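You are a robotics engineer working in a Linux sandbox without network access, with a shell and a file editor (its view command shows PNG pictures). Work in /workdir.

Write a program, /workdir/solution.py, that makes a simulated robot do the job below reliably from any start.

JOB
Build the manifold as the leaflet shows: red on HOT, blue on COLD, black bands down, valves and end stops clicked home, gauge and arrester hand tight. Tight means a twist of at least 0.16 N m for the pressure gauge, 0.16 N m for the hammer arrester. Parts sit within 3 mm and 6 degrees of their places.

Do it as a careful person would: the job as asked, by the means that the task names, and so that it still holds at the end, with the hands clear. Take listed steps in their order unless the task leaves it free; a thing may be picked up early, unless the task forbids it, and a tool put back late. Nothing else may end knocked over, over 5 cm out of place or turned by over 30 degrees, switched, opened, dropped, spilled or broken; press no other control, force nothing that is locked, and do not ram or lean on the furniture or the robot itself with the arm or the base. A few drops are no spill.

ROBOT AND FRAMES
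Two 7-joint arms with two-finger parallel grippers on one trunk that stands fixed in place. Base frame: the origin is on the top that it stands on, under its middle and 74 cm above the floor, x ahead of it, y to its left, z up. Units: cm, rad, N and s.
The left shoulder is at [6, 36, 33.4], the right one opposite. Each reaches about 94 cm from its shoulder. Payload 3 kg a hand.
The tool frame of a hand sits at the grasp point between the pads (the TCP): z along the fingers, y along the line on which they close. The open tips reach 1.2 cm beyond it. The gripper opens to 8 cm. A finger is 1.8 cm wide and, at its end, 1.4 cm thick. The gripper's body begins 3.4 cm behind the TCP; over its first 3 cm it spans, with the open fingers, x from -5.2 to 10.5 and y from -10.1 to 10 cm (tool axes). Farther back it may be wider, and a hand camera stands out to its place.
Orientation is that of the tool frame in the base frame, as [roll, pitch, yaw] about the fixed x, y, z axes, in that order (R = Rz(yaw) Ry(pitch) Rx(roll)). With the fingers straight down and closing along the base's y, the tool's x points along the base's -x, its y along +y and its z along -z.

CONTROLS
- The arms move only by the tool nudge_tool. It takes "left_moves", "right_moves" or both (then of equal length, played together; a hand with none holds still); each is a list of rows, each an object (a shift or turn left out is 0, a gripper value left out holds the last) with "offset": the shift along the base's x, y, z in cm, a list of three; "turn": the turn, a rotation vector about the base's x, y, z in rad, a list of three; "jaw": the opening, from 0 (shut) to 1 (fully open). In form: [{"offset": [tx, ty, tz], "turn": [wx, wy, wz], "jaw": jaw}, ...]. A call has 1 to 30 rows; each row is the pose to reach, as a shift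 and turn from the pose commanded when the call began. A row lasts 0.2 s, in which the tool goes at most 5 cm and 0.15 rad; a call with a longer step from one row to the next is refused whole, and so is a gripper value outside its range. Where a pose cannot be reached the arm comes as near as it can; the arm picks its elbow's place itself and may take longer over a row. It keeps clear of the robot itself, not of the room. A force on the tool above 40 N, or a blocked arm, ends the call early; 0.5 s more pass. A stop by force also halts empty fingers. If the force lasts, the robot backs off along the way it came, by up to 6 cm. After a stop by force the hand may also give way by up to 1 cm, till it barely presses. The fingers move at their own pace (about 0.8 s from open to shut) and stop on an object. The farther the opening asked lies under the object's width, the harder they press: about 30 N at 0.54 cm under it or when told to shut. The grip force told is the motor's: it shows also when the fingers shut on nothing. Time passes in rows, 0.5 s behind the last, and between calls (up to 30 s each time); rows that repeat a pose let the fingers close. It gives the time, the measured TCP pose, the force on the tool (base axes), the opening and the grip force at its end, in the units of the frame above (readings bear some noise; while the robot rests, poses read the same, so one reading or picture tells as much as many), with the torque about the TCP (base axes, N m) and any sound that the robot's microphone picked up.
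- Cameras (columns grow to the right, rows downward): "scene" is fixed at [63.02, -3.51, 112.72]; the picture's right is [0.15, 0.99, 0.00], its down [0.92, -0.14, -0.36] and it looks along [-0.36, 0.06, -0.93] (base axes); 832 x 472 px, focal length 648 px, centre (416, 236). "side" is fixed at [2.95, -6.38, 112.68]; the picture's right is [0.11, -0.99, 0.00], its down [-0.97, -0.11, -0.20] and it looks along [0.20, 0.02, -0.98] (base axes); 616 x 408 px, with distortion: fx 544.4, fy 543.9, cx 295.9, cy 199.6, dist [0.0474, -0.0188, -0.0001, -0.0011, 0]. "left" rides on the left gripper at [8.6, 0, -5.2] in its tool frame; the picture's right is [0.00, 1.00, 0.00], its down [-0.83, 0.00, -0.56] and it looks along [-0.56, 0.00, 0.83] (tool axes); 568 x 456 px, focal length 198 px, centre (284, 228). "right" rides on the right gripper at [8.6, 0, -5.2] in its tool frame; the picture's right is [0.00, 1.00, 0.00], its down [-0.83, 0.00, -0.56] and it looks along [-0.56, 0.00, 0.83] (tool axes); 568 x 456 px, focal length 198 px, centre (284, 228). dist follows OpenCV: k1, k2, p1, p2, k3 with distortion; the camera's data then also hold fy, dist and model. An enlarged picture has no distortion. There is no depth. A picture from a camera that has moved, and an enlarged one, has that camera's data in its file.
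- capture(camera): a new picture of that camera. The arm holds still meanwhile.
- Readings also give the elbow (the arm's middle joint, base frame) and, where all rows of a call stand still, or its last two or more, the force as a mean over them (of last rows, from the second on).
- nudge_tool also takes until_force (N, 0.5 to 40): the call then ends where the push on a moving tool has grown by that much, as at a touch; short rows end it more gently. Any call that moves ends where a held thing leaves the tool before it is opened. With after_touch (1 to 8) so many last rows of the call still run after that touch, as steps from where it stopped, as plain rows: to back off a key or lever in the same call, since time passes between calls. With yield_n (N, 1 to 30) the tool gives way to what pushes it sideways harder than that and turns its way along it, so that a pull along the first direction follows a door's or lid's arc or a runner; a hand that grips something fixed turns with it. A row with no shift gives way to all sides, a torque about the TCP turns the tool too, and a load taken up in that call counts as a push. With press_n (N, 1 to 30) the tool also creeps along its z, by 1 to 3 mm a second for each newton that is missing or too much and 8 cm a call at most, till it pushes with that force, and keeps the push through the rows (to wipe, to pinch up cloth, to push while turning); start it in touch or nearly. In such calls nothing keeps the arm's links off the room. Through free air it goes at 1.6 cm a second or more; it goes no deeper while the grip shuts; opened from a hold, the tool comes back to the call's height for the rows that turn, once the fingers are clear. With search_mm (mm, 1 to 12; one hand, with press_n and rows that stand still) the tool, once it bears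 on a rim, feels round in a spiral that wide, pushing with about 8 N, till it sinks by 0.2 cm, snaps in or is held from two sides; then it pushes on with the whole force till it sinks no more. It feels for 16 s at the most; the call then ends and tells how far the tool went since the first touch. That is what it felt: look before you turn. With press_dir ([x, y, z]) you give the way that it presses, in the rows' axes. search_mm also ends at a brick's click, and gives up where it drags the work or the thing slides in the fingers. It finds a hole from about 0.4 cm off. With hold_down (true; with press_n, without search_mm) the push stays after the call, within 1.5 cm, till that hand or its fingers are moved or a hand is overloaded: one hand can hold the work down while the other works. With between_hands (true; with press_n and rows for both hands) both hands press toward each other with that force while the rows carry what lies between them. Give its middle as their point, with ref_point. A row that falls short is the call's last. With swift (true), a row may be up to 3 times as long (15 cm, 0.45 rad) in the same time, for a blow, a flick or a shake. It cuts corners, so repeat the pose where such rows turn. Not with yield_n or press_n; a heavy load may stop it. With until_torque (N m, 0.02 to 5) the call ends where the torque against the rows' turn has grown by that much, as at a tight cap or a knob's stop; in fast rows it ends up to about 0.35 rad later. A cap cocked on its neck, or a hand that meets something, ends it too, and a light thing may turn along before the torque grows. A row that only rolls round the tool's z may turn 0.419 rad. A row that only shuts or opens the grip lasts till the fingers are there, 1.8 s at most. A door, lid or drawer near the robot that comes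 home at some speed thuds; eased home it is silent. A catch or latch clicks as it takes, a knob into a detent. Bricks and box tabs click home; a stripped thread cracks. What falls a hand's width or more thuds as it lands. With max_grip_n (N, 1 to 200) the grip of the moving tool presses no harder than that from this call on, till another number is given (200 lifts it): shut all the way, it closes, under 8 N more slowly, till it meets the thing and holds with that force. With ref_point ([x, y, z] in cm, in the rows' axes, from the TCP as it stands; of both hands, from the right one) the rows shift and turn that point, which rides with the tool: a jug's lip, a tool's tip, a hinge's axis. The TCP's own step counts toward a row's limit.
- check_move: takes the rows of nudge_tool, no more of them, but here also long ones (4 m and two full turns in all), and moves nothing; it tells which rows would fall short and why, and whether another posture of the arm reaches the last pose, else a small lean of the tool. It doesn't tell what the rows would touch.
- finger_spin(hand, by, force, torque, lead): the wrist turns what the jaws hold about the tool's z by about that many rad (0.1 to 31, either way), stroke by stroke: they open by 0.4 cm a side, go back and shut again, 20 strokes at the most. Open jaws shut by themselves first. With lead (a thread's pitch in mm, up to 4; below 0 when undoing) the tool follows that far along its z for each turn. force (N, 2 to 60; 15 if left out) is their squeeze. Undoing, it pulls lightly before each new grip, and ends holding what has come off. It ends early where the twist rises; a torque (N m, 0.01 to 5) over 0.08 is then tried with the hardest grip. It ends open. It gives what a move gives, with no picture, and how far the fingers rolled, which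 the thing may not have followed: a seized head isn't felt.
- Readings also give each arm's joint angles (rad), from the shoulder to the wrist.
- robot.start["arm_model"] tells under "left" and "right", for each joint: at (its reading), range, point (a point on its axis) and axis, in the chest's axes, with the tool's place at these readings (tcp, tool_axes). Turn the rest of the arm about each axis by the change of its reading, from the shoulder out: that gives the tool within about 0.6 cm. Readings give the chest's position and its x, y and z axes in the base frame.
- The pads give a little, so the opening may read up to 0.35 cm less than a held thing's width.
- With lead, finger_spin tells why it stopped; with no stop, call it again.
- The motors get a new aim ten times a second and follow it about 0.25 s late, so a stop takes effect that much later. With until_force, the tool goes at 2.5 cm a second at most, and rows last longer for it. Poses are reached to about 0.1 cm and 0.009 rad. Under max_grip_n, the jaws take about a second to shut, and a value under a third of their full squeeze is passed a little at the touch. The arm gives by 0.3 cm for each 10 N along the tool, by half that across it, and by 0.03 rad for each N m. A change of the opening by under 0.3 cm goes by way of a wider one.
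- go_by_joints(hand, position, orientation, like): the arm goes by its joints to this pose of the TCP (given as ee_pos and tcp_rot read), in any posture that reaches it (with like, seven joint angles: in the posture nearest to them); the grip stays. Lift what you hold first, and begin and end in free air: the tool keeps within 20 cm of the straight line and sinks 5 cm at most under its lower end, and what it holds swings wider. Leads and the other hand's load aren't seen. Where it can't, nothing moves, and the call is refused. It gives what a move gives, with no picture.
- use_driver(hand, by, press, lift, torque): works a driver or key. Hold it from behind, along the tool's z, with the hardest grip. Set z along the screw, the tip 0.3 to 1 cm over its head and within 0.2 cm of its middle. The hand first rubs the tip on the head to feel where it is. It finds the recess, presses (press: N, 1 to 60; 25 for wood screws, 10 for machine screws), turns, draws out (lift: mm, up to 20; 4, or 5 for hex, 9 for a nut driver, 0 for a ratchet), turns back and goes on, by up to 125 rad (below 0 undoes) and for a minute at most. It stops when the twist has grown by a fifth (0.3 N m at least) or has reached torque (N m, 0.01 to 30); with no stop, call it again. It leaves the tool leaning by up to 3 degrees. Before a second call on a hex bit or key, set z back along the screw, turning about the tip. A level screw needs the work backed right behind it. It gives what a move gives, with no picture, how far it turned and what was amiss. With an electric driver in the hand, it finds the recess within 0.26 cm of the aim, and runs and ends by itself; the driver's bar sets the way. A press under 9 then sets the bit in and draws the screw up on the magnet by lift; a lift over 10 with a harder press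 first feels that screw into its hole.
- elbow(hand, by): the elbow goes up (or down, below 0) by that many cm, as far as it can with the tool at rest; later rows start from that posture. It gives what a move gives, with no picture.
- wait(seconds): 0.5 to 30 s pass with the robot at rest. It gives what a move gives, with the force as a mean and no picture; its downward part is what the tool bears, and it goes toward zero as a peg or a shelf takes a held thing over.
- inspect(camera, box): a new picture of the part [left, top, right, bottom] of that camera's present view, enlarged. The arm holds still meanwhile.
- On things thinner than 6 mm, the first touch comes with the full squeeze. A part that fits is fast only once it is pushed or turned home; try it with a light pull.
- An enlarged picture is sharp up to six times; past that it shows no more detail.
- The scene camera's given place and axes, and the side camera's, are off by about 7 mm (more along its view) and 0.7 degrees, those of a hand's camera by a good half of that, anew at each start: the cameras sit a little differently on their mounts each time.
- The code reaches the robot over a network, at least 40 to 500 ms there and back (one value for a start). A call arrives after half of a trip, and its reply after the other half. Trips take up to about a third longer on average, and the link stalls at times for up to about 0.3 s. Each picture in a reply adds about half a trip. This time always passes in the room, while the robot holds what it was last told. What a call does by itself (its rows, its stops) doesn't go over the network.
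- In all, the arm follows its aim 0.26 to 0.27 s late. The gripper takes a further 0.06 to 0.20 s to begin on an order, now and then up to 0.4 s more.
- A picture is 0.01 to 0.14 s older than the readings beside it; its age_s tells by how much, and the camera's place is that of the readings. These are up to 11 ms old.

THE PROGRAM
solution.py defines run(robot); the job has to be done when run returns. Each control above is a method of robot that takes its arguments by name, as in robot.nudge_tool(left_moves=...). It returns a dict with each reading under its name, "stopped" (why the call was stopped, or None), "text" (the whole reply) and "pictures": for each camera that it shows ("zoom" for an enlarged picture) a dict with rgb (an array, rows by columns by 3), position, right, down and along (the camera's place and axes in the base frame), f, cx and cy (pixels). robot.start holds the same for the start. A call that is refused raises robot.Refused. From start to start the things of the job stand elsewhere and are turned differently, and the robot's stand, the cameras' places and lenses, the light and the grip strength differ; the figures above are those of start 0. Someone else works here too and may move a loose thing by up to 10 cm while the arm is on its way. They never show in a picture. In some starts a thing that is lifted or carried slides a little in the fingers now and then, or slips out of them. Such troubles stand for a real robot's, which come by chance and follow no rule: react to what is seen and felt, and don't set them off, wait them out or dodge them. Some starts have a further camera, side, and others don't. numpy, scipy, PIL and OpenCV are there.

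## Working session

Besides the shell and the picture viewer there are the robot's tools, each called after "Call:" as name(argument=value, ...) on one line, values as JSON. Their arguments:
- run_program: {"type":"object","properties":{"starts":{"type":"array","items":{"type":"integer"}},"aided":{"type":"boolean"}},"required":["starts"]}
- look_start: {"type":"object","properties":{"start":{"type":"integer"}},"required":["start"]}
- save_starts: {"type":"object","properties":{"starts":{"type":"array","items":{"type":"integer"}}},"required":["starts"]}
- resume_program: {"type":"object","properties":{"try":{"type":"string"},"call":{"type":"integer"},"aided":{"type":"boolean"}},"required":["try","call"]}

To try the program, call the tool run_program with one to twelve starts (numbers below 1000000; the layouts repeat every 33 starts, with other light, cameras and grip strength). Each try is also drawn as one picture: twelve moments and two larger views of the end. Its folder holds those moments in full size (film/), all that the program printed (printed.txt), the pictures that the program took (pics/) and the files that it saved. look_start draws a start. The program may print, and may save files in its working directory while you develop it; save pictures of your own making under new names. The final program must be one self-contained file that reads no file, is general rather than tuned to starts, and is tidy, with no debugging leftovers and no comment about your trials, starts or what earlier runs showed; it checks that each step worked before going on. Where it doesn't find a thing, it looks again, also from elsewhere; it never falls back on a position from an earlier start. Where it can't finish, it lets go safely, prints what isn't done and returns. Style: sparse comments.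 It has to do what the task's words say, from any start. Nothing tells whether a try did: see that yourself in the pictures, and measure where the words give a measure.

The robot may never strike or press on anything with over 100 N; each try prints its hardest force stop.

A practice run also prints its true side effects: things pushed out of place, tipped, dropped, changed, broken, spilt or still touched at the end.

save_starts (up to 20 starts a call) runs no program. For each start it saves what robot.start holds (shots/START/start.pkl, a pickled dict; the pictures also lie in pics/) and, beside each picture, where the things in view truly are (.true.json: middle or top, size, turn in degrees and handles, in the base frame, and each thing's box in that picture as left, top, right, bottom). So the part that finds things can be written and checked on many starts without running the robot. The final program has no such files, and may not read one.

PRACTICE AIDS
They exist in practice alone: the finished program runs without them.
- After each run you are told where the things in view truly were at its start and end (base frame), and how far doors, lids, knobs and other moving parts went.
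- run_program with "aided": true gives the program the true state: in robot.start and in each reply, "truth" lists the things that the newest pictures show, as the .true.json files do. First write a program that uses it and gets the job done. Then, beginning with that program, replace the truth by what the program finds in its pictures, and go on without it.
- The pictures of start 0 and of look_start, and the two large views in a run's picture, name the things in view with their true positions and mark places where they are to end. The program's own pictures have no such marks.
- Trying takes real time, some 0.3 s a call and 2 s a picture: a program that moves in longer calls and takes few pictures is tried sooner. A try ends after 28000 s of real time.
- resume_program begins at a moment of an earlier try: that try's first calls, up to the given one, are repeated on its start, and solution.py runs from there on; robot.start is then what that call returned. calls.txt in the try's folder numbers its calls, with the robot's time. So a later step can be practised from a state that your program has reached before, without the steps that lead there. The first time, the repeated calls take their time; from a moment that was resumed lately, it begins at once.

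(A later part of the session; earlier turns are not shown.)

Call:
run_program(starts=[6,7,18,8,9,10,13,14,17,19,20,21], aided=true)

```text
start 6: the program ran to its end; ended at 2105 s after 1136 calls; force stops 0; side effects: none; picture: runs/037_start6/film.png
truly, at the start (base frame, cm): red riser pipe middle [45.0, -34.5, 4.8], turned -90.0 degrees; blue riser pipe middle [45.0, -27.5, 4.8], turned -90.0 degrees; blue riser pipe middle [45.0, -20.5, 4.8], turned -90.0 degrees; red riser pipe middle [37.5, -34.5, 4.8], turned -90.0 degrees; blue riser pipe middle [37.5, -27.5, 4.8], turned -90.0 degrees; red riser pipe middle [37.5, -20.5, 4.8], turned -90.0 degrees; red stop valve middle [23.5, 39.0, 3.9], turned -90.0 degrees; blue stop valve middle [23.5, 32.0, 3.9], turned -90.0 degrees; blue stop valve middle [23.5, 25.0, 3.9], turned -90.0 degrees; red stop valve middle [31.0, 39.0, 3.9], turned -90.0 degrees; blue stop valve middle [31.0, 32.0, 3.9], turned -90.0 degrees; red stop valve middle [31.0, 25.0, 3.9], turned -90.0 degrees; push-fit end stop middle [13.9, -17.3, 1.2], turned 87.0 degrees; push-fit end stop middle [22.5, -27.5, 2.2], turned -90.0 degrees; push-fit end stop middle [21.0, -41.1, 2.2], turned 76.0 degrees; push-fit end stop middle [25.7, -21.2, 2.2], turned 95.0 degrees
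truly, at the end (base frame, cm): red riser pipe middle [37.3, 5.7, 15.8], turned -37.0 degrees; blue riser pipe middle [27.7, 5.5, 15.9], turned -37.0 degrees; blue riser pipe middle [27.6, -1.3, 15.8], turned -53.0 degrees; red riser pipe middle [37.2, -8.4, 15.8], turned -47.0 degrees; blue riser pipe middle [27.6, -8.4, 15.8], turned -57.0 degrees; red riser pipe middle [37.2, -1.5, 15.8], turned -68.0 degrees; red stop valve middle [36.7, -8.4, 10.7], turned -90.0 degrees; blue stop valve middle [27.1, -8.4, 10.7], turned -87.0 degrees; blue stop valve middle [27.1, -1.4, 10.7], turned -89.0 degrees; red stop valve middle [36.7, -1.4, 10.7], turned -90.0 degrees; blue stop valve middle [27.1, 5.6, 10.8], turned -90.0 degrees; red stop valve middle [36.7, 5.6, 10.8], turned -92.0 degrees; push-fit end stop middle [27.6, -8.4, 19.2], turned -30.0 degrees; push-fit end stop middle [27.7, 5.5, 19.2], turned -47.0 degrees; push-fit end stop middle [27.6, -1.3, 19.1], turned 139.0 degrees; push-fit end stop middle [37.2, -1.5, 19.1], turned 143.0 degrees
valve 3 on HOT: the valve slipped out of the fingers
valve 2 on COLD: the valve slipped out of the fingers
end stop 1 on HOT: the end stop slipped out of the fingers
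The manifold is built.

start 7: the program ran to its end; ended at 2042 s after 1087 calls; force stops 0; side effects: none; picture: runs/037_start7/film.png
truly, at the start (base frame, cm): red riser pipe middle [45.0, -34.5, 4.8], turned -90.0 degrees; blue riser pipe middle [45.0, -27.5, 4.8], turned -90.0 degrees; blue riser pipe middle [45.0, -20.5, 4.8], turned -90.0 degrees; red riser pipe middle [37.5, -34.5, 4.8], turned -90.0 degrees; blue riser pipe middle [37.5, -27.5, 4.8], turned -90.0 degrees; red riser pipe middle [37.5, -20.5, 4.8], turned -90.0 degrees; red stop valve middle [23.5, 39.0, 3.9], turned -90.0 degrees; blue stop valve middle [23.4, 32.5, 3.9], turned 54.0 degrees; blue stop valve middle [23.5, 25.0, 3.9], turned -90.0 degrees; red stop valve middle [31.0, 39.0, 3.9], turned -90.0 degrees; blue stop valve middle [31.0, 32.0, 3.9], turned -90.0 degrees; red stop valve middle [29.7, 26.5, 3.9], turned 114.0 degrees; push-fit end stop middle [15.0, -15.8, 1.3], turned -20.0 degrees; push-fit end stop middle [22.5, -27.5, 2.2], turned -90.0 degrees; push-fit end stop middle [7.0, -23.0, 1.3], turned -159.0 degrees; push-fit end stop middle [26.6, -18.1, 2.2], turned -67.0 degrees
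truly, at the end (base frame, cm): red riser pipe middle [36.8, 6.0, 15.7], turned -39.0 degrees; blue riser pipe middle [27.2, 5.8, 15.7], turned -33.0 degrees; blue riser pipe middle [27.3, -1.1, 15.8], turned -52.0 degrees; red riser pipe middle [37.2, -7.9, 15.8], turned -49.0 degrees; blue riser pipe middle [27.5, -8.0, 15.8], turned -57.0 degrees; red riser pipe middle [37.1, -0.9, 15.8], turned -64.0 degrees; red stop valve middle [36.6, -7.9, 10.7], turned -89.0 degrees; blue stop valve middle [27.0, -8.1, 10.7], turned -88.0 degrees; blue stop valve middle [26.9, -1.1, 10.7], turned -90.0 degrees; red stop valve middle [36.3, 6.1, 10.7], turned -89.0 degrees; blue stop valve middle [26.7, 5.8, 10.7], turned -90.0 degrees; red stop valve middle [36.5, -0.9, 10.7], turned -90.0 degrees; push-fit end stop middle [27.3, -1.1, 19.1], turned 9.0 degrees; push-fit end stop middle [37.2, -7.9, 19.2], turned 14.0 degrees; push-fit end stop middle [27.5, -7.9, 19.1], turned 105.0 degrees; push-fit end stop middle [27.1, 5.8, 19.1], turned 32.0 degrees
valve 2 on HOT: the valve slipped out of the fingers
The manifold is built.

start 18: the program ran to its end; ended at 1112 s after 586 calls; force stops 0; side effects: none; picture: runs/037_start18/film.png
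truly, at the start (base frame, cm): red riser pipe middle [45.0, -34.5, 4.8], turned -90.0 degrees; blue riser pipe middle [45.0, -27.5, 4.8], turned -90.0 degrees; blue riser pipe middle [45.0, -20.5, 4.8], turned -90.0 degrees; red riser pipe middle [37.5, -34.5, 4.8], turned -90.0 degrees; blue riser pipe middle [37.5, -27.5, 4.8], turned -90.0 degrees; red riser pipe middle [37.5, -20.5, 4.8], turned -90.0 degrees; red stop valve middle [23.5, 39.0, 3.9], turned -90.0 degrees; blue stop valve middle [23.5, 32.0, 3.9], turned -90.0 degrees; blue stop valve middle [23.5, 25.0, 3.9], turned -90.0 degrees; red stop valve middle [31.0, 39.0, 3.9], turned -90.0 degrees; blue stop valve middle [31.0, 32.0, 3.9], turned -90.0 degrees; red stop valve middle [31.0, 25.0, 3.9], turned -90.0 degrees; push-fit end stop middle [14.3, -21.6, 1.2], turned -87.0 degrees; push-fit end stop middle [22.5, -33.5, 2.2], turned 73.0 degrees; push-fit end stop middle [26.1, -41.2, 2.2], turned -40.0 degrees; push-fit end stop middle [49.6, -6.0, 2.2], turned -90.0 degrees
truly, at the end (base frame, cm): red riser pipe middle [45.0, -34.5, 4.8], turned -90.0 degrees; blue riser pipe middle [45.0, -27.5, 4.8], turned -90.0 degrees; blue riser pipe middle [45.0, -20.5, 4.8], turned -90.0 degrees; red riser pipe middle [37.5, -34.5, 4.8], turned -90.0 degrees; blue riser pipe middle [37.5, -27.5, 4.8], turned -90.0 degrees; red riser pipe middle [37.5, -20.5, 4.8], turned -90.0 degrees; red stop valve middle [23.5, 39.0, 3.9], turned -90.0 degrees; blue stop valve middle [23.5, 32.0, 3.9], turned -90.0 degrees; blue stop valve middle [23.5, 25.0, 3.9], turned -90.0 degrees; red stop valve middle [31.0, 39.0, 3.9], turned -90.0 degrees; blue stop valve middle [31.0, 32.0, 3.9], turned -90.0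 degrees; red stop valve middle [31.0, 25.0, 3.9], turned -90.0 degrees; push-fit end stop middle [14.3, -21.6, 1.2], turned -87.0 degrees; push-fit end stop middle [22.5, -33.5, 2.2], turned 73.0 degrees; push-fit end stop middle [26.1, -41.2, 2.2], turned -40.0 degrees; push-fit end stop middle [46.4, 42.1, 2.2], turned -45.0 degrees
gauge on COLD: the gauge is not where it was
arrester on HOT: the arrester slipped out of the fingers
Stopped: no arrester is in sight and in reach
Not done: arrester on HOT, valve 1 on HOT, valve 2 on HOT, valve 3 on HOT, valve 1 on COLD, valve 2 on COLD, valve 3 on COLD, riser 1 on HOT, riser 2 on HOT, riser 3 on HOT, riser 1 on COLD, riser 2 o

start 8: the program ran to its end; ended at 1905 s after 1171 calls; force stops 0; side effects: none; picture: runs/037_start8/film.png
truly, at the start (base frame, cm): red riser pipe middle [50.0, -34.5, 4.8], turned -90.0 degrees; blue riser pipe middle [50.0, -27.5, 4.8], turned -90.0 degrees; blue riser pipe middle [50.0, -20.5, 4.8], turned -90.0 degrees; red riser pipe middle [42.5, -34.5, 4.8], turned -90.0 degrees; blue riser pipe middle [42.5, -27.5, 4.8], turned -90.0 degrees; red riser pipe middle [42.5, -20.5, 4.8], turned -90.0 degrees; red stop valve middle [28.5, 39.0, 3.9], turned -90.0 degrees; blue stop valve middle [28.5, 32.0, 3.9], turned -90.0 degrees; blue stop valve middle [28.5, 25.0, 3.9], turned -90.0 degrees; red stop valve middle [34.7, 39.9, 3.9], turned 117.0 degrees; blue stop valve middle [37.8, 32.8, 3.9], turned -32.0 degrees; red stop valve middle [36.0, 25.0, 3.9], turned -90.0 degrees; push-fit end stop middle [11.8, -15.8, 1.3], turned -87.0 degrees; push-fit end stop middle [29.6, -30.4, 2.2], turned -166.0 degrees; push-fit end stop middle [18.4,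 -30.7, 1.3], turned 109.0 degrees; push-fit end stop middle [34.0, -20.5, 2.2], turned -90.0 degrees
truly, at the end (base frame, cm): red riser pipe middle [42.2, -1.2, 15.9], turned -46.0 degrees; blue riser pipe middle [32.7, -8.3, 15.8], turned -55.0 degrees; blue riser pipe middle [32.6, 5.7, 15.9], turned -51.0 degrees; red riser pipe middle [42.2, -8.1, 15.8], turned -50.0 degrees; blue riser pipe middle [32.7, -1.2, 15.8], turned -50.0 degrees; red riser pipe middle [42.1, 5.9, 15.7], turned -67.0 degrees; red stop valve middle [41.8, -8.1, 10.7], turned -88.0 degrees; blue stop valve middle [32.2, -8.3, 10.7], turned -90.0 degrees; blue stop valve middle [32.1, -1.3, 10.7], turned -90.0 degrees; red stop valve middle [41.7, -1.2, 10.8], turned -81.0 degrees; blue stop valve middle [32.0, 5.7, 10.8], turned -89.0 degrees; red stop valve middle [41.6, 5.9, 10.7], turned -89.0 degrees; push-fit end stop middle [32.8, -1.2, 19.1], turned -12.0 degrees; push-fit end stop middle [32.6, 5.7, 19.2], turned -111.0 degrees; push-fit end stop middle [32.7, -8.3, 19.1], turned 175.0 degrees; push-fit end stop middle [42.1, 5.9, 19.1], turned -71.0 degrees
end stop 1 on COLD: the end stop is not where it was
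Not done: valve 2 on HOT

start 9: the program ran to its end; ended at 1926 s after 995 calls; force stops 0; side effects: none; picture: runs/037_start9/film.png
truly, at the start (base frame, cm): red riser pipe middle [45.0, -34.5, 4.8], turned -90.0 degrees; blue riser pipe middle [45.0, -27.5, 4.8], turned -90.0 degrees; blue riser pipe middle [45.0, -20.5, 4.8], turned -90.0 degrees; red riser pipe middle [37.5, -34.5, 4.8], turned -90.0 degrees; blue riser pipe middle [37.5, -27.5, 4.8], turned -90.0 degrees; red riser pipe middle [37.5, -20.5, 4.8], turned -90.0 degrees; red stop valve middle [23.5, 39.0, 3.9], turned -90.0 degrees; blue stop valve middle [23.5, 32.0, 3.9], turned -90.0 degrees; blue stop valve middle [23.5, 25.0, 3.9], turned -90.0 degrees; red stop valve middle [31.0, 39.0, 3.9], turned -90.0 degrees; blue stop valve middle [29.6, 32.0, 3.9], turned 167.0 degrees; red stop valve middle [31.0, 25.0, 3.9], turned -90.0 degrees; push-fit end stop middle [22.5, -20.5, 2.2], turned -90.0 degrees; push-fit end stop middle [22.5, -27.5, 2.2], turned -90.0 degrees; push-fit end stop middle [26.8, -41.3, 2.2], turned -130.0 degrees; push-fit end stop middle [29.0, -20.5, 2.2], turned -90.0 degrees
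truly, at the end (base frame, cm): red riser pipe middle [37.3, 5.7, 15.8], turned -36.0 degrees; blue riser pipe middle [27.7, -1.2, 15.7], turned -41.0 degrees; blue riser pipe middle [27.7, 5.7, 15.8], turned -47.0 degrees; red riser pipe middle [37.4, -8.2, 15.8], turned -52.0 degrees; blue riser pipe middle [27.7, -8.3, 15.8], turned -57.0 degrees; red riser pipe middle [37.4, -1.2, 15.9], turned -67.0 degrees; red stop valve middle [36.8, -8.2, 10.7], turned -90.0 degrees; blue stop valve middle [27.2, -1.3, 10.7], turned -90.0 degrees; blue stop valve middle [27.2, 5.8, 10.7], turned -92.0 degrees; red stop valve middle [36.8, -1.2, 10.8], turned -91.0 degrees; blue stop valve middle [27.2, -8.3, 10.7], turned -90.0 degrees; red stop valve middle [36.8, 5.8, 10.7], turned -93.0 degrees; push-fit end stop middle [27.8, -8.3, 19.2], turned -32.0 degrees; push-fit end stop middle [27.7, -1.2, 19.1], turned -77.0 degrees; push-fit end stop middle [27.7, 5.6, 19.1], turned -88.0 degrees; push-fit end stop middle [37.4, -1.2, 19.2], turned -46.0 degrees
The manifold is built.

start 10: the program ran to its end; ended at 2554 s after 1622 calls; force stops 1, the hardest at 40 N; side effects: none; picture: runs/037_start10/film.png
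truly, at the start (base frame, cm): red riser pipe middle [45.0, -34.5, 4.8], turned -90.0 degrees; blue riser pipe middle [45.0, -27.5, 4.8], turned -90.0 degrees; blue riser pipe middle [45.0, -20.5, 4.8], turned -90.0 degrees; red riser pipe middle [37.5, -34.5, 4.8], turned -90.0 degrees; blue riser pipe middle [37.5, -27.5, 4.8], turned -90.0 degrees; red riser pipe middle [37.5, -20.5, 4.8], turned -90.0 degrees; red stop valve middle [23.5, 39.0, 3.9], turned -90.0 degrees; blue stop valve middle [23.5, 32.0, 3.9], turned -90.0 degrees; blue stop valve middle [23.5, 25.0, 3.9], turned -90.0 degrees; red stop valve middle [33.7, 39.8, 3.9], turned 30.0 degrees; blue stop valve middle [31.0, 32.0, 3.9], turned -90.0 degrees; red stop valve middle [29.9, 24.1, 3.9], turned -87.0 degrees; push-fit end stop middle [11.8, -14.3, 1.3], turned 84.0 degrees; push-fit end stop middle [17.6, -23.5, 2.2], turned 120.0 degrees; push-fit end stop middle [22.5, -40.9, 2.2], turned 71.0 degrees; push-fit end stop middle [30.5, -17.7, 2.2], turned -173.0 degrees
truly, at the end (base frame, cm): red riser pipe middle [37.2, 5.5, 15.9], turned -35.0 degrees; blue riser pipe middle [58.5, -32.5, 3.9], turned -110.0 degrees; blue riser pipe middle [27.7, 5.5, 15.9], turned -46.0 degrees; red riser pipe middle [37.2, -8.5, 15.7], turned -46.0 degrees; blue riser pipe middle [27.7, -8.4, 15.8], turned -58.0 degrees; red riser pipe middle [37.3, -1.4, 15.8], turned -68.0 degrees; red stop valve middle [36.7, -8.4, 10.7], turned -87.0 degrees; blue stop valve middle [27.1, -8.4, 10.7], turned -89.0 degrees; blue stop valve middle [27.1, -1.4, 10.7], turned -90.0 degrees; red stop valve middle [36.7, 5.6, 10.8], turned -91.0 degrees; blue stop valve middle [27.1, 5.6, 10.8], turned -90.0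 degrees; red stop valve middle [36.7, -1.4, 10.7], turned -90.0 degrees; push-fit end stop middle [27.7, 5.6, 19.2], turned 103.0 degrees; push-fit end stop middle [27.8, -8.4, 19.2], turned 78.0 degrees; push-fit end stop middle [58.5, -32.5, 7.3], turned 30.0 degrees; push-fit end stop middle [37.2, -8.5, 19.1], turned -165.0 degrees
end stop 2 on COLD: the end stop is not where it was
end stop 2 on COLD: the end stop is not where it was
end stop 2 on COLD: the end stop is not where it was
end stop 2 on COLD: the end stop is not where it was
end stop 2 on COLD: the end stop is not where it was
end stop 2 on COLD: the end stop is not where it was
end stop 2 on COLD: the end stop is not where it was
end stop 2 on COLD: the end stop is not where it was
end stop 2 on COLD: the end stop is not where it was
end stop 2 on COLD: the end stop slipped out of the fingers
Stopped: no end stop is in sight and in reach
Not done: end stop 2 on COLD

start 13: the program ran to its end; ended at 2204 s after 1217 calls; force stops 0; side effects: none; picture: runs/037_start13/film.png
truly, at the start (base frame, cm): red riser pipe middle [45.0, -34.5, 4.8], turned -90.0 degrees; blue riser pipe middle [45.0, -27.5, 4.8], turned -90.0 degrees; blue riser pipe middle [45.0, -20.5, 4.8], turned -90.0 degrees; red riser pipe middle [37.5, -34.5, 4.8], turned -90.0 degrees; blue riser pipe middle [37.5, -27.5, 4.8], turned -90.0 degrees; red riser pipe middle [37.5, -20.5, 4.8], turned -90.0 degrees; red stop valve middle [23.5, 39.0, 3.9], turned -90.0 degrees; blue stop valve middle [23.5, 32.0, 3.9], turned -90.0 degrees; blue stop valve middle [23.5, 25.0, 3.9], turned -90.0 degrees; red stop valve middle [36.1, 38.0, 3.9], turned 113.0 degrees; blue stop valve middle [31.0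, 32.0, 3.9], turned -90.0 degrees; red stop valve middle [31.3, 25.5, 3.9], turned -19.0 degrees; push-fit end stop middle [19.9, -19.0, 2.2], turned -157.0 degrees; push-fit end stop middle [19.1, -25.5, 2.2], turned 102.0 degrees; push-fit end stop middle [17.0, -37.0, 2.2], turned -48.0 degrees; push-fit end stop middle [29.0, -20.5, 2.2], turned -90.0 degrees
truly, at the end (base frame, cm): red riser pipe middle [37.3, -1.5, 15.9], turned -41.0 degrees; blue riser pipe middle [27.7, -1.4, 15.8], turned -41.0 degrees; blue riser pipe middle [27.6, 5.5, 15.9], turned -47.0 degrees; red riser pipe middle [37.3, -8.5, 15.7], turned -51.0 degrees; blue riser pipe middle [27.6, -8.5, 15.8], turned -57.0 degrees; red riser pipe middle [37.2, 5.5, 15.8], turned -63.0 degrees; red stop valve middle [36.7, -8.4, 10.7], turned -89.0 degrees; blue stop valve middle [27.1, -8.5, 10.7], turned -89.0 degrees; blue stop valve middle [27.1, -1.4, 10.7], turned -91.0 degrees; red stop valve middle [36.7, 5.6, 10.7], turned -90.0 degrees; blue stop valve middle [27.1, 5.6, 10.8], turned -91.0 degrees; red stop valve middle [36.7, -1.4, 10.8], turned -90.0 degrees; push-fit end stop middle [27.7, -1.4, 19.1], turned 157.0 degrees; push-fit end stop middle [27.6, 5.4, 19.2], turned 135.0 degrees; push-fit end stop middle [27.6, -8.5, 19.1], turned -79.0 degrees; push-fit end stop middle [37.2, 5.5, 19.2], turned -77.0 degrees
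The manifold is built.

start 14: the program ran to its end; ended at 1777 s after 1056 calls; force stops 1, the hardest at 40 N; side effects: none; picture: runs/037_start14/film.png
truly, at the start (base frame, cm): red riser pipe middle [50.0, -34.5, 4.8], turned -90.0 degrees; blue riser pipe middle [50.0, -27.5, 4.8], turned -90.0 degrees; blue riser pipe middle [50.0, -20.5, 4.8], turned -90.0 degrees; red riser pipe middle [42.5, -34.5, 4.8], turned -90.0 degrees; blue riser pipe middle [42.5, -27.5, 4.8], turned -90.0 degrees; red riser pipe middle [42.5, -20.5, 4.8], turned -90.0 degrees; red stop valve middle [28.5, 39.0, 3.9], turned -90.0 degrees; blue stop valve middle [30.3, 44.6, 3.9], turned 113.0 degrees; blue stop valve middle [28.5, 25.0, 3.9], turned -90.0 degrees; red stop valve middle [38.8, 37.0, 3.9], turned -93.0 degrees; blue stop valve middle [36.0, 32.0, 3.9], turned -90.0 degrees; red stop valve middle [36.0, 25.0, 3.9], turned -90.0 degrees; push-fit end stop middle [16.0, -13.6, 1.3], turned -5.0 degrees; push-fit end stop middle [22.0, -27.3, 2.2], turned 95.0 degrees; push-fit end stop middle [23.6, -36.8, 2.2], turned 151.0 degrees; push-fit end stop middle [54.4, -5.1, 2.2], turned 156.0 degrees
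truly, at the end (base frame, cm): red riser pipe middle [42.3, -1.4, 15.8], turned -50.0 degrees; blue riser pipe middle [32.6, -1.5, 15.8], turned -46.0 degrees; blue riser pipe middle [32.6, 5.5, 15.7], turned -53.0 degrees; red riser pipe middle [42.2, 5.7, 15.8], turned -42.0 degrees; blue riser pipe middle [32.6, -8.5, 15.8], turned -57.0 degrees; red riser pipe middle [42.3, -8.4, 15.9], turned -77.0 degrees; red stop valve middle [41.8, -8.4, 10.8], turned -89.0 degrees; blue stop valve middle [32.2, -8.4, 10.7], turned -91.0 degrees; blue stop valve middle [32.1, -1.4, 10.7], turned -90.0 degrees; red stop valve middle [41.7, 5.7, 10.7], turned -90.0 degrees; blue stop valve middle [32.1, 5.6, 10.7], turned -92.0 degrees; red stop valve middle [41.8, -1.4, 10.7], turned -90.0 degrees; push-fit end stop middle [32.6, 5.5, 19.1], turned 13.0 degrees; push-fit end stop middle [32.6, -8.5, 19.1], turned -160.0 degrees; push-fit end stop middle [32.6, -1.5, 19.1], turned 164.0 degrees; push-fit end stop middle [42.2, 5.7, 19.2], turned 92.0 degrees
The manifold is built.

start 17: the program ran to its end; ended at 1935 s after 1216 calls; force stops 0; side effects: none; picture: runs/037_start17/film.png
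truly, at the start (base frame, cm): red riser pipe middle [45.0, -34.5, 4.8], turned -90.0 degrees; blue riser pipe middle [45.0, -27.5, 4.8], turned -90.0 degrees; blue riser pipe middle [45.0, -20.5, 4.8], turned -90.0 degrees; red riser pipe middle [37.5, -34.5, 4.8], turned -90.0 degrees; blue riser pipe middle [37.5, -27.5, 4.8], turned -90.0 degrees; red riser pipe middle [37.5, -20.5, 4.8], turned -90.0 degrees; red stop valve middle [23.5, 39.0, 3.9], turned -90.0 degrees; blue stop valve middle [23.5, 32.0, 3.9], turned -90.0 degrees; blue stop valve middle [23.5, 25.0, 3.9], turned -90.0 degrees; red stop valve middle [34.8, 37.0, 3.9], turned -102.0 degrees; blue stop valve middle [31.0, 32.0, 3.9], turned -90.0 degrees; red stop valve middle [34.6, 23.8, 3.9], turned 44.0 degrees; push-fit end stop middle [22.6, -17.5, 2.2], turned -10.0 degrees; push-fit end stop middle [20.7, -28.1, 2.2], turned -101.0 degrees; push-fit end stop middle [12.4, -21.1, 1.3], turned 153.0 degrees; push-fit end stop middle [32.2, -17.8, 2.2], turned 148.0 degrees
truly, at the end (base frame, cm): red riser pipe middle [37.7, 5.8, 15.8], turned -36.0 degrees; blue riser pipe middle [28.1, -1.0, 15.8], turned -42.0 degrees; blue riser pipe middle [28.0, 6.0, 15.8], turned -48.0 degrees; red riser pipe middle [37.7, -8.1, 15.8], turned -51.0 degrees; blue riser pipe middle [28.3, -7.9, 15.8], turned -60.0 degrees; red riser pipe middle [37.7, -1.2, 15.8], turned -70.0 degrees; red stop valve middle [37.1, -8.1, 10.7], turned -92.0 degrees; blue stop valve middle [27.6, -8.0, 10.7], turned -90.0 degrees; blue stop valve middle [27.5, -1.0, 10.7], turned -91.0 degrees; red stop valve middle [37.1, -1.1, 10.7], turned -93.0 degrees; blue stop valve middle [27.6, 6.0, 10.7], turned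 -91.0 degrees; red stop valve middle [37.2, 5.9, 10.7], turned -92.0 degrees; push-fit end stop middle [22.6, -17.5, 2.2], turned -10.0 degrees; push-fit end stop middle [28.0, 6.1, 19.1], turned -68.0 degrees; push-fit end stop middle [14.5, -15.4, 1.3], turned 152.0 degrees; push-fit end stop middle [37.7, -8.1, 19.2], turned 131.0 degrees
end stop 2 on COLD: the right arm fell short
end stop 2 on COLD: the right arm fell short
end stop 2 on COLD: the right arm fell short
end stop 2 on COLD: the right arm fell short
end stop 2 on COLD: the right arm fell short
end stop 2 on COLD: the right arm fell short
end stop 2 on COLD: the right arm fell short
end stop 2 on COLD: the right arm fell short
end stop 2 on COLD: the right arm fell short
end stop 2 on COLD: the right arm fell short
end stop 2 on COLD: the right arm fell short
end stop 2 on COLD: the right arm fell short
end stop 2 on COLD: the right arm fell short
end stop 2 on COLD: the right arm fell short
Stopped: too much went wrong with the end stop 2 on COLD
the right arm fell short
Not done: end stop 2 on COLD, end stop 3 on COLD

start 19: the program ran to its end; ended at 1877 s after 978 calls; force stops 0; side effects: none; picture: runs/037_start19/film.png
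truly, at the start (base frame, cm): red riser pipe middle [45.0, -34.5, 4.8], turned -90.0 degrees; blue riser pipe middle [45.0, -27.5, 4.8], turned -90.0 degrees; blue riser pipe middle [45.0, -20.5, 4.8], turned -90.0 degrees; red riser pipe middle [37.5, -34.5, 4.8], turned -90.0 degrees; blue riser pipe middle [37.5, -27.5, 4.8], turned -90.0 degrees; red riser pipe middle [37.5, -20.5, 4.8], turned -90.0 degrees; red stop valve middle [22.4, 39.8, 3.9], turned 18.0 degrees; blue stop valve middle [22.7, 33.7, 3.9], turned 151.0 degrees; blue stop valve middle [23.5, 25.0, 3.9], turned -90.0 degrees; red stop valve middle [32.2, 41.0, 3.9], turned 158.0 degrees; blue stop valve middle [31.0, 32.0, 3.9], turned -90.0 degrees; red stop valve middle [31.0, 25.0, 3.9], turned -90.0 degrees; push-fit end stop middle [13.9, -23.1, 1.3], turned -87.0 degrees; push-fit end stop middle [21.1, -32.9, 2.2], turned -127.0 degrees; push-fit end stop middle [17.9, -41.4, 2.2], turned 74.0 degrees; push-fit end stop middle [31.3, -19.5, 2.2], turned -37.0 degrees
truly, at the end (base frame, cm): red riser pipe middle [36.8, -0.3, 15.8], turned -40.0 degrees; blue riser pipe middle [27.2, -0.5, 15.8], turned -40.0 degrees; blue riser pipe middle [27.0, 6.5, 15.8], turned -46.0 degrees; red riser pipe middle [37.0, -7.3, 15.9], turned -48.0 degrees; blue riser pipe middle [27.3, -7.5, 15.8], turned -56.0 degrees; red riser pipe middle [36.6, 6.6, 15.9], turned -62.0 degrees; red stop valve middle [36.4, -7.3, 10.8], turned -89.0 degrees; blue stop valve middle [26.8, -7.5, 10.7], turned -87.0 degrees; blue stop valve middle [26.7, -0.5, 10.7], turned -89.0 degrees; red stop valve middle [36.3, -0.3, 10.7], turned -89.0 degrees; blue stop valve middle [26.5, 6.5, 10.8], turned -90.0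 degrees; red stop valve middle [36.1, 6.6, 10.8], turned -87.0 degrees; push-fit end stop middle [27.3, -7.4, 19.2], turned -129.0 degrees; push-fit end stop middle [37.0, -7.3, 19.2], turned -143.0 degrees; push-fit end stop middle [27.0, 6.5, 19.2], turned 157.0 degrees; push-fit end stop middle [36.6, 6.6, 19.2], turned -6.0 degrees
The manifold is built.

start 20: the program ran to its end; ended at 2011 s after 1149 calls; force stops 1, the hardest at 40 N; side effects: none; picture: runs/037_start20/film.png
truly, at the start (base frame, cm): red riser pipe middle [45.0, -34.5, 4.8], turned -90.0 degrees; blue riser pipe middle [45.0, -27.5, 4.8], turned -90.0 degrees; blue riser pipe middle [45.0, -20.5, 4.8], turned -90.0 degrees; red riser pipe middle [37.5, -34.5, 4.8], turned -90.0 degrees; blue riser pipe middle [37.5, -27.5, 4.8], turned -90.0 degrees; red riser pipe middle [37.5, -20.5, 4.8], turned -90.0 degrees; red stop valve middle [23.5, 39.0, 3.9], turned -90.0 degrees; blue stop valve middle [22.5, 32.0, 3.9], turned -8.0 degrees; blue stop valve middle [23.5, 25.0, 3.9], turned -90.0 degrees; red stop valve middle [31.0, 39.0, 3.9], turned -90.0 degrees; blue stop valve middle [30.0, 32.3, 3.9], turned -50.0 degrees; red stop valve middle [31.0, 25.0, 3.9], turned -90.0 degrees; push-fit end stop middle [11.5, -20.4, 1.3], turned -106.0 degrees; push-fit end stop middle [7.8, -15.6, 1.3], turned -87.0 degrees; push-fit end stop middle [17.4, -40.1, 2.2], turned -84.0 degrees; push-fit end stop middle [31.7, -17.6, 2.2], turned 82.0 degrees
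truly, at the end (base frame, cm): red riser pipe middle [36.3, 7.0, 15.9], turned -34.0 degrees; blue riser pipe middle [26.7, 6.6, 15.8], turned -33.0 degrees; blue riser pipe middle [27.0, -0.3, 15.8], turned -50.0 degrees; red riser pipe middle [37.0, -7.0, 15.9], turned -44.0 degrees; blue riser pipe middle [27.4, -7.3, 15.9], turned -55.0 degrees; red riser pipe middle [36.7, 0.1, 15.8], turned -64.0 degrees; red stop valve middle [36.4, -6.9, 10.8], turned -87.0 degrees; blue stop valve middle [26.5, -0.3, 10.7], turned -91.0 degrees; blue stop valve middle [26.8, -7.4, 10.8], turned -89.0 degrees; red stop valve middle [35.7, 7.1, 10.8], turned -89.0 degrees; blue stop valve middle [26.2, 6.6, 10.8], turned -87.0 degrees; red stop valve middle [36.1, 0.1, 10.7], turned -86.0 degrees; push-fit end stop middle [27.0, -0.3, 19.1], turned 170.0 degrees; push-fit end stop middle [26.7, 6.6, 19.2], turned -61.0 degrees; push-fit end stop middle [27.4, -7.2, 19.2], turned 175.0 degrees; push-fit end stop middle [36.7, 0.1, 19.1], turned 92.0 degrees
valve 2 on COLD: the valve slipped out of the fingers
valve 2 on COLD: the valve slipped out of the fingers
end stop 3 on COLD: the end stop is not where it was
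The manifold is built.

start 21: the program ran to its end; ended at 2058 s after 1195 calls; force stops 0; side effects: none; picture: runs/037_start21/film.png
truly, at the start (base frame, cm): red riser pipe middle [50.0, -39.5, 4.8], turned -90.0 degrees; blue riser pipe middle [50.0, -32.5, 4.8], turned -90.0 degrees; blue riser pipe middle [50.0, -25.5, 4.8], turned -90.0 degrees; red riser pipe middle [42.5, -39.5, 4.8], turned -90.0 degrees; blue riser pipe middle [42.5, -32.5, 4.8], turned -90.0 degrees; red riser pipe middle [42.5, -25.5, 4.8], turned -90.0 degrees; red stop valve middle [28.5, 34.0, 3.9], turned -90.0 degrees; blue stop valve middle [28.5, 27.0, 3.9], turned -90.0 degrees; blue stop valve middle [29.2, 16.9, 3.9], turned -23.0 degrees; blue stop valve middle [36.0, 27.0, 3.9], turned -90.0 degrees; red stop valve middle [36.0, 20.0, 3.9], turned -90.0 degrees; push-fit end stop middle [25.8, -21.9, 2.2], turned 142.0 degrees; push-fit end stop middle [23.4, -29.8, 2.2], turned 176.0 degrees; push-fit end stop middle [17.2, -37.2, 1.3], turned 36.0 degrees; push-fit end stop middle [31.3, -21.9, 2.2], turned 102.0 degrees; push-fit end stop middle [35.8, -31.1, 2.2], turned -126.0 degrees
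truly, at the end (base frame, cm): red riser pipe middle [42.3, -6.5, 15.8], turned -48.0 degrees; blue riser pipe middle [32.7, -13.5, 15.8], turned -56.0 degrees; blue riser pipe middle [32.7, -6.4, 15.9], turned -57.0 degrees; red riser pipe middle [42.3, 0.5, 15.7], turned -43.0 degrees; blue riser pipe middle [32.7, 0.4, 15.8], turned -40.0 degrees; red riser pipe middle [42.4, -13.4, 15.8], turned -72.0 degrees; red stop valve middle [41.8, -13.5, 10.7], turned -89.0 degrees; blue stop valve middle [32.2, -13.5, 10.7], turned -89.0 degrees; blue stop valve middle [32.2, -6.4, 10.8], turned -91.0 degrees; red stop valve middle [41.8, -6.4, 10.7], turned -93.0 degrees; blue stop valve middle [32.2, 0.5, 10.7], turned -89.0 degrees; red stop valve middle [41.8, 0.6, 10.7], turned -92.0 degrees; push-fit end stop middle [32.7, -6.4, 19.2], turned 124.0 degrees; push-fit end stop middle [42.3, -6.5, 19.1], turned 164.0 degrees; push-fit end stop middle [17.2, -37.2, 1.3], turned 36.0 degrees; push-fit end stop middle [32.7, 0.4, 19.1], turned -96.0 degrees
end stop 1 on HOT: the end stop is not where it was
Stopped: no end stop is in sight and in reach
Not done: end stop 3 on COLD
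```

```bash
cd /workdir
echo == 18; sed -n '/GRASP left arr/,$p' runs/037_start18/log.txt | grep -v joints | cut -c1-220 | head -24; echo == 8; grep -n "valve 2 on HOT\|GRASP left rval\|press_home" runs/037_start8/log.txt | cut -c1-200; echo == 21; grep -v joints runs/037_start21/log.txt | tail -50 | cut -c1-250 | awk '!/cannot follow/ || ++n%5==1'
```

```text
== 18
[293 628] GRASP left arr(51.11,38.22,1.33 ax 1.00,-0.04,-0.02 m0.75) y-0.04 l0.00 cost 21.8 open 4.0
[303 645]   held arr(4.60,0.00,0.59 ax -1.00,-0.00,0.02 m0.89) w 2.66
[304 646]   insert arrester on HOT False 13.69,25.32,-2.71
[304 646] set_down
[309 654]   hold v53 True d -0.02,0.01,0.02 0.00,2.15,0.04 m0.84 y1.05 l-0.02
[315 663]   touch 53.88,33.83,1.24 F -0.14,0.58,2.17
[318 668]   put arr(53.89,33.77,1.37 ax 0.50,0.87,-0.00 m0.89) y1.05 l-0.06
[332 683]   track -0.04,-0.01,0.00 0.0020
[332 683] inspect v56 gauge on COLD True d 0.01,-0.01,-0.07 r -0.74,-0.05,-0.00 m0.98
[332 683] inspect v56 arrester on HOT False None
[334 695] GRASP left arr(53.89,33.77,1.37 ax 0.50,0.87,-0.00 m0.89) y1.05 l0.50 cost 11.8 open 4.0
[344 711]   held arr(3.30,0.00,2.41 ax -0.88,0.00,-0.47 m0.92) w 2.65
[348 717]   stopped: stopped in row 10 (left hand): the held thing left the tool; the commanded pose is now the measured one
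[348 717]   heard thud
[348 717] PRINT arrester on HOT: the arrester slipped out of the fingers
[363 735] search 50.97,29.66,2.00 14 views 59 3 [0, 1, 6, 6, 6] arr(50.59,26.12,1.58 ax 0.95,0.30,-0.01 m0.84) end(46.40,42.08,0.90 m0.83) missing []
[375 761] inspect v64 arrester on HOT False None
[433 832] search 32.50,-1.49,0.00 60 views 65 12 [0, 1, 5, 6, 6] arr(50.63,26.09,1.39 ax 0.95,0.30,-0.04 m0.77) end(15.45,-21.62,1.15 ax -1.00,-0.03,-0.02 m0.64) missing ['valve 1 on HOT', 'valve 2 on HOT', 'valve 3 on H
[449 878] inspect v79 arrester on HOT False None
[508 950] search 32.50,-1.49,0.00 60 views 80 12 [0, 1, 6, 6, 6] arr(50.59,26.10,1.53 ax 0.95,0.30,-0.03 m0.72) end(15.43,-21.63,1.07 ax -1.00,-0.03,0.03 m0.65) missing []
[511 985]   unwind right 0.38,-0.57,-0.57,2.24,-0.30,1.40,-0.07
[512 987]    -> -0.36,-0.46,0.01,2.25,0.01,1.35,-0.36
[525 1000] inspect v94 arrester on HOT False None
[583 1076] search 32.50,-1.49,0.00 60 views 95 12 [0, 1, 6, 6, 6] arr(50.57,26.15,1.56 ax 0.95,0.30,-0.04 m0.76) end(15.42,-21.61,1.11 ax -1.00,-0.03,0.00 m0.67) missing []
== 8
32:[231 632] GRASP left rval(36.49,24.99,0.90 m0.78) y-1.13 l0.15 cost 0.8 open 3.7
44:[288 722] GRASP left rval(34.18,39.68,0.90 m0.79) y0.87 l0.30 cost 1.7 open 3.7
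50:[325 787]   insert valve 2 on HOT True -0.44,-0.57,0.09
51:[328 790] GRASP left rval(29.01,38.97,0.90 m0.80) y-0.61 l0.60 cost 2.6 open 3.7
57:[386 867] inspect v50 valve 2 on HOT True d 0.02,0.01,0.07 r -0.77,0.21,11.33 m0.79 | T 0.01,-0.07,0.13 y-78 t1
59:[387 867] GRASP left rval(42.09,5.87,7.63 m0.79) y-0.76 l0.00 cost 0.1 open 3.7
61:[398 884]   press_home True -1.97,-1.80,1.94 0.00,0.02,-0.04
62:[401 887] GRASP left rval(42.20,-1.15,7.75 m0.79) y-1.46 l-0.01 cost 0.2 open 3.7
64:[413 904]   press_home True 1.74,-0.71,1.97 0.01,0.04,0.05
66:[429 921] inspect v57 valve 2 on HOT True d 0.01,0.01,0.11 r -0.23,0.14,8.84 m0.81 | T 0.00,-0.07,0.13 y-79 t0
68:[430 921] GRASP left rval(42.20,-1.13,7.79 m0.81) y-1.50 l-0.00 cost 0.2 open 3.7
70:[442 939]   press_home True -1.37,-0.96,-0.13 -0.01,0.09,0.11
72:[458 959] inspect v62 valve 2 on HOT True d 0.02,0.01,0.03 r -0.41,0.69,8.83 m0.83 | T 0.04,-0.09,0.13 y-81 t1
74:[459 959] GRASP left rval(42.15,-1.12,7.71 m0.83) y-1.50 l-0.01 cost 0.2 open 3.7
76:[470 976]   press_home True -2.42,0.90,1.15 0.01,0.00,0.06
82:[487 1002] inspect v67 valve 2 on HOT True d 0.02,-0.01,0.06 r -0.11,0.53,8.70 m0.84 | T -0.00,-0.07,0.13 y-81 t0
108:[676 1254]   press_home True -1.00,0.76,8.47 -0.02,-0.03,-0.01
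113:[712 1303]   press_home True -0.68,0.10,9.23 0.05,-0.05,0.14
118:[749 1352]   press_home True -1.11,0.28,11.26 -0.11,0.00,0.04
127:[801 1414]   press_home True -1.10,-1.32,9.02 -0.07,0.03,0.14
133:[837 1461]   press_home True -1.16,-0.18,9.72 0.08,-0.08,0.03
139:[874 1510]   press_home True -1.17,-1.74,10.61 -0.01,-0.02,-0.03
191:[1153 1881]   press_home True 0.31,-1.13,0.44 0.08,0.00,-0.03
198:[1171 1905] PRINT Not done: valve 2 on HOT
== 21
[783 1508]   hold v94 True d -0.13,-0.00,0.07 0.01,-2.12,0.00 m1.00 y1.62 l0.46
[802 1535]   insert end stop 1 on HOT True -0.05,0.22,-0.06
[805 1538] GRASP right end(23.33,-29.70,0.90 m0.77) y0.26 l0.75 cost 2.8 open 3.5
[815 1555]   held end(-1.13,0.00,1.27 ax 0.69,-0.00,-0.73 m0.96) w 2.24
[821 1562]   hold v97 True d 0.06,-0.00,0.01 -0.00,1.12,-0.00 m0.76 y0.06 l0.76
[835 1582]   insert end stop 2 on HOT True -0.03,0.00,0.12
[838 1585] GRASP right end(35.02,-23.03,0.90 m0.59) y-0.96 l0.60 cost 3.6 open 3.5
[847 1601]   held end(-1.01,0.00,1.41 ax 0.57,0.00,-0.82 m0.98) w 2.23
[854 1610]   hold v100 True d -0.02,-0.00,0.02 -0.00,-0.13,-0.00 m0.87 y0.84 l0.61
[873 1637]   insert end stop 3 on HOT True 0.13,0.07,0.05
[876 1640] GRASP right end(31.36,-21.80,0.90 m0.74) y-1.22 l0.75 cost 4.1 open 3.5
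[886 1658]   held end(-1.26,-0.00,1.21 ax 0.69,-0.00,-0.73 m0.98) w 2.26
[893 1669]   hold v103 True d -0.21,-0.00,0.10 -0.00,-2.96,-0.00 m1.00 y1.63 l0.75
[908 1690]   insert end stop 1 on COLD True -0.04,0.02,-0.13
[913 1700]   unwind right 0.27,-0.54,-0.49,2.24,-0.25,1.39,-0.12
[914 1702]    -> -0.36,-0.46,0.01,2.25,0.00,1.36,-0.36
[916 1704] GRASP left end(25.80,-21.79,0.90 m0.74) y-1.57 l0.15 cost 5.2 open 3.5
[926 1722]   held end(-0.25,0.00,1.73 ax 0.15,-0.00,-0.99 m0.91) w 2.22
[932 1728]   hold v106 True d -0.06,0.00,0.10 -0.00,-0.50,-0.00 m0.89 y-1.87 l0.16
[948 1751]   insert end stop 2 on COLD True 0.04,-0.02,0.04
[955 1764]   cannot follow right 23.88,-38.12,27.00 y-0.48 l0.88 roll -1.08 ["row 4 (row 4: the arm would meet the robot's body; short by 0.9 cm and 0.0 rad; another posture of the arm rea"] -0.36,-0.46,0.01,2.25,0.00,1.36,-0.36
[967 1777] inspect v109 end stop 3 on COLD False None
[1024 1847] search 37.51,-6.48,0.00 60 views 110 12 [0, 0, 0, 0, 1] missing []
[1033 1857]   cannot follow right 23.94,-37.50,27.00 y0.27 l0.88 roll -0.49 ["row 4 (row 4: the arm would meet the robot's body; short by 1.4 cm and 0.0 rad; another posture of the arm rea"] -0.09,-0.47,-0.21,2.25,-0.10,1.36,-0.26
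[1046 1870] inspect v124 end stop 3 on COLD False None
[1083 1915]   unwind right -0.90,-0.52,0.45,2.24,0.22,1.38,-0.55
[1084 1917]    -> -0.37,-0.46,0.02,2.25,0.01,1.35,-0.36
[1103 1943] search 37.51,-6.48,0.00 60 views 125 12 [0, 0, 0, 0, 1] missing []
[1111 1953]   cannot follow right 22.67,-40.65,27.00 y-0.73 l0.88 roll -1.15 ["row 4 (row 4: the arm would meet the robot's body; short by 2.0 cm and 0.0 rad; another posture of the arm rea"] -0.37,-0.46,0.02,2.25,0.01,1.35,-0.36
[1126 1970] inspect v139 end stop 3 on COLD False None
[1184 2044] search 37.51,-6.48,0.00 60 views 140 12 [0, 0, 0, 0, 1] missing []
[1191 2055]   cannot follow right 23.27,-34.85,27.00 y0.52 l0.88 roll -0.42 ["row 4 (row 4: the arm would meet the robot's body; short by 2.5 cm and 0.0 rad; another posture of the arm rea"] -0.31,-0.46,-0.03,2.25,-0.01,1.35,-0.34
[1195 2057] PRINT Stopped: no end stop is in sight and in reach
[1195 2057] PRINT Not done: end stop 3 on COLD
[1195 2057] end
```

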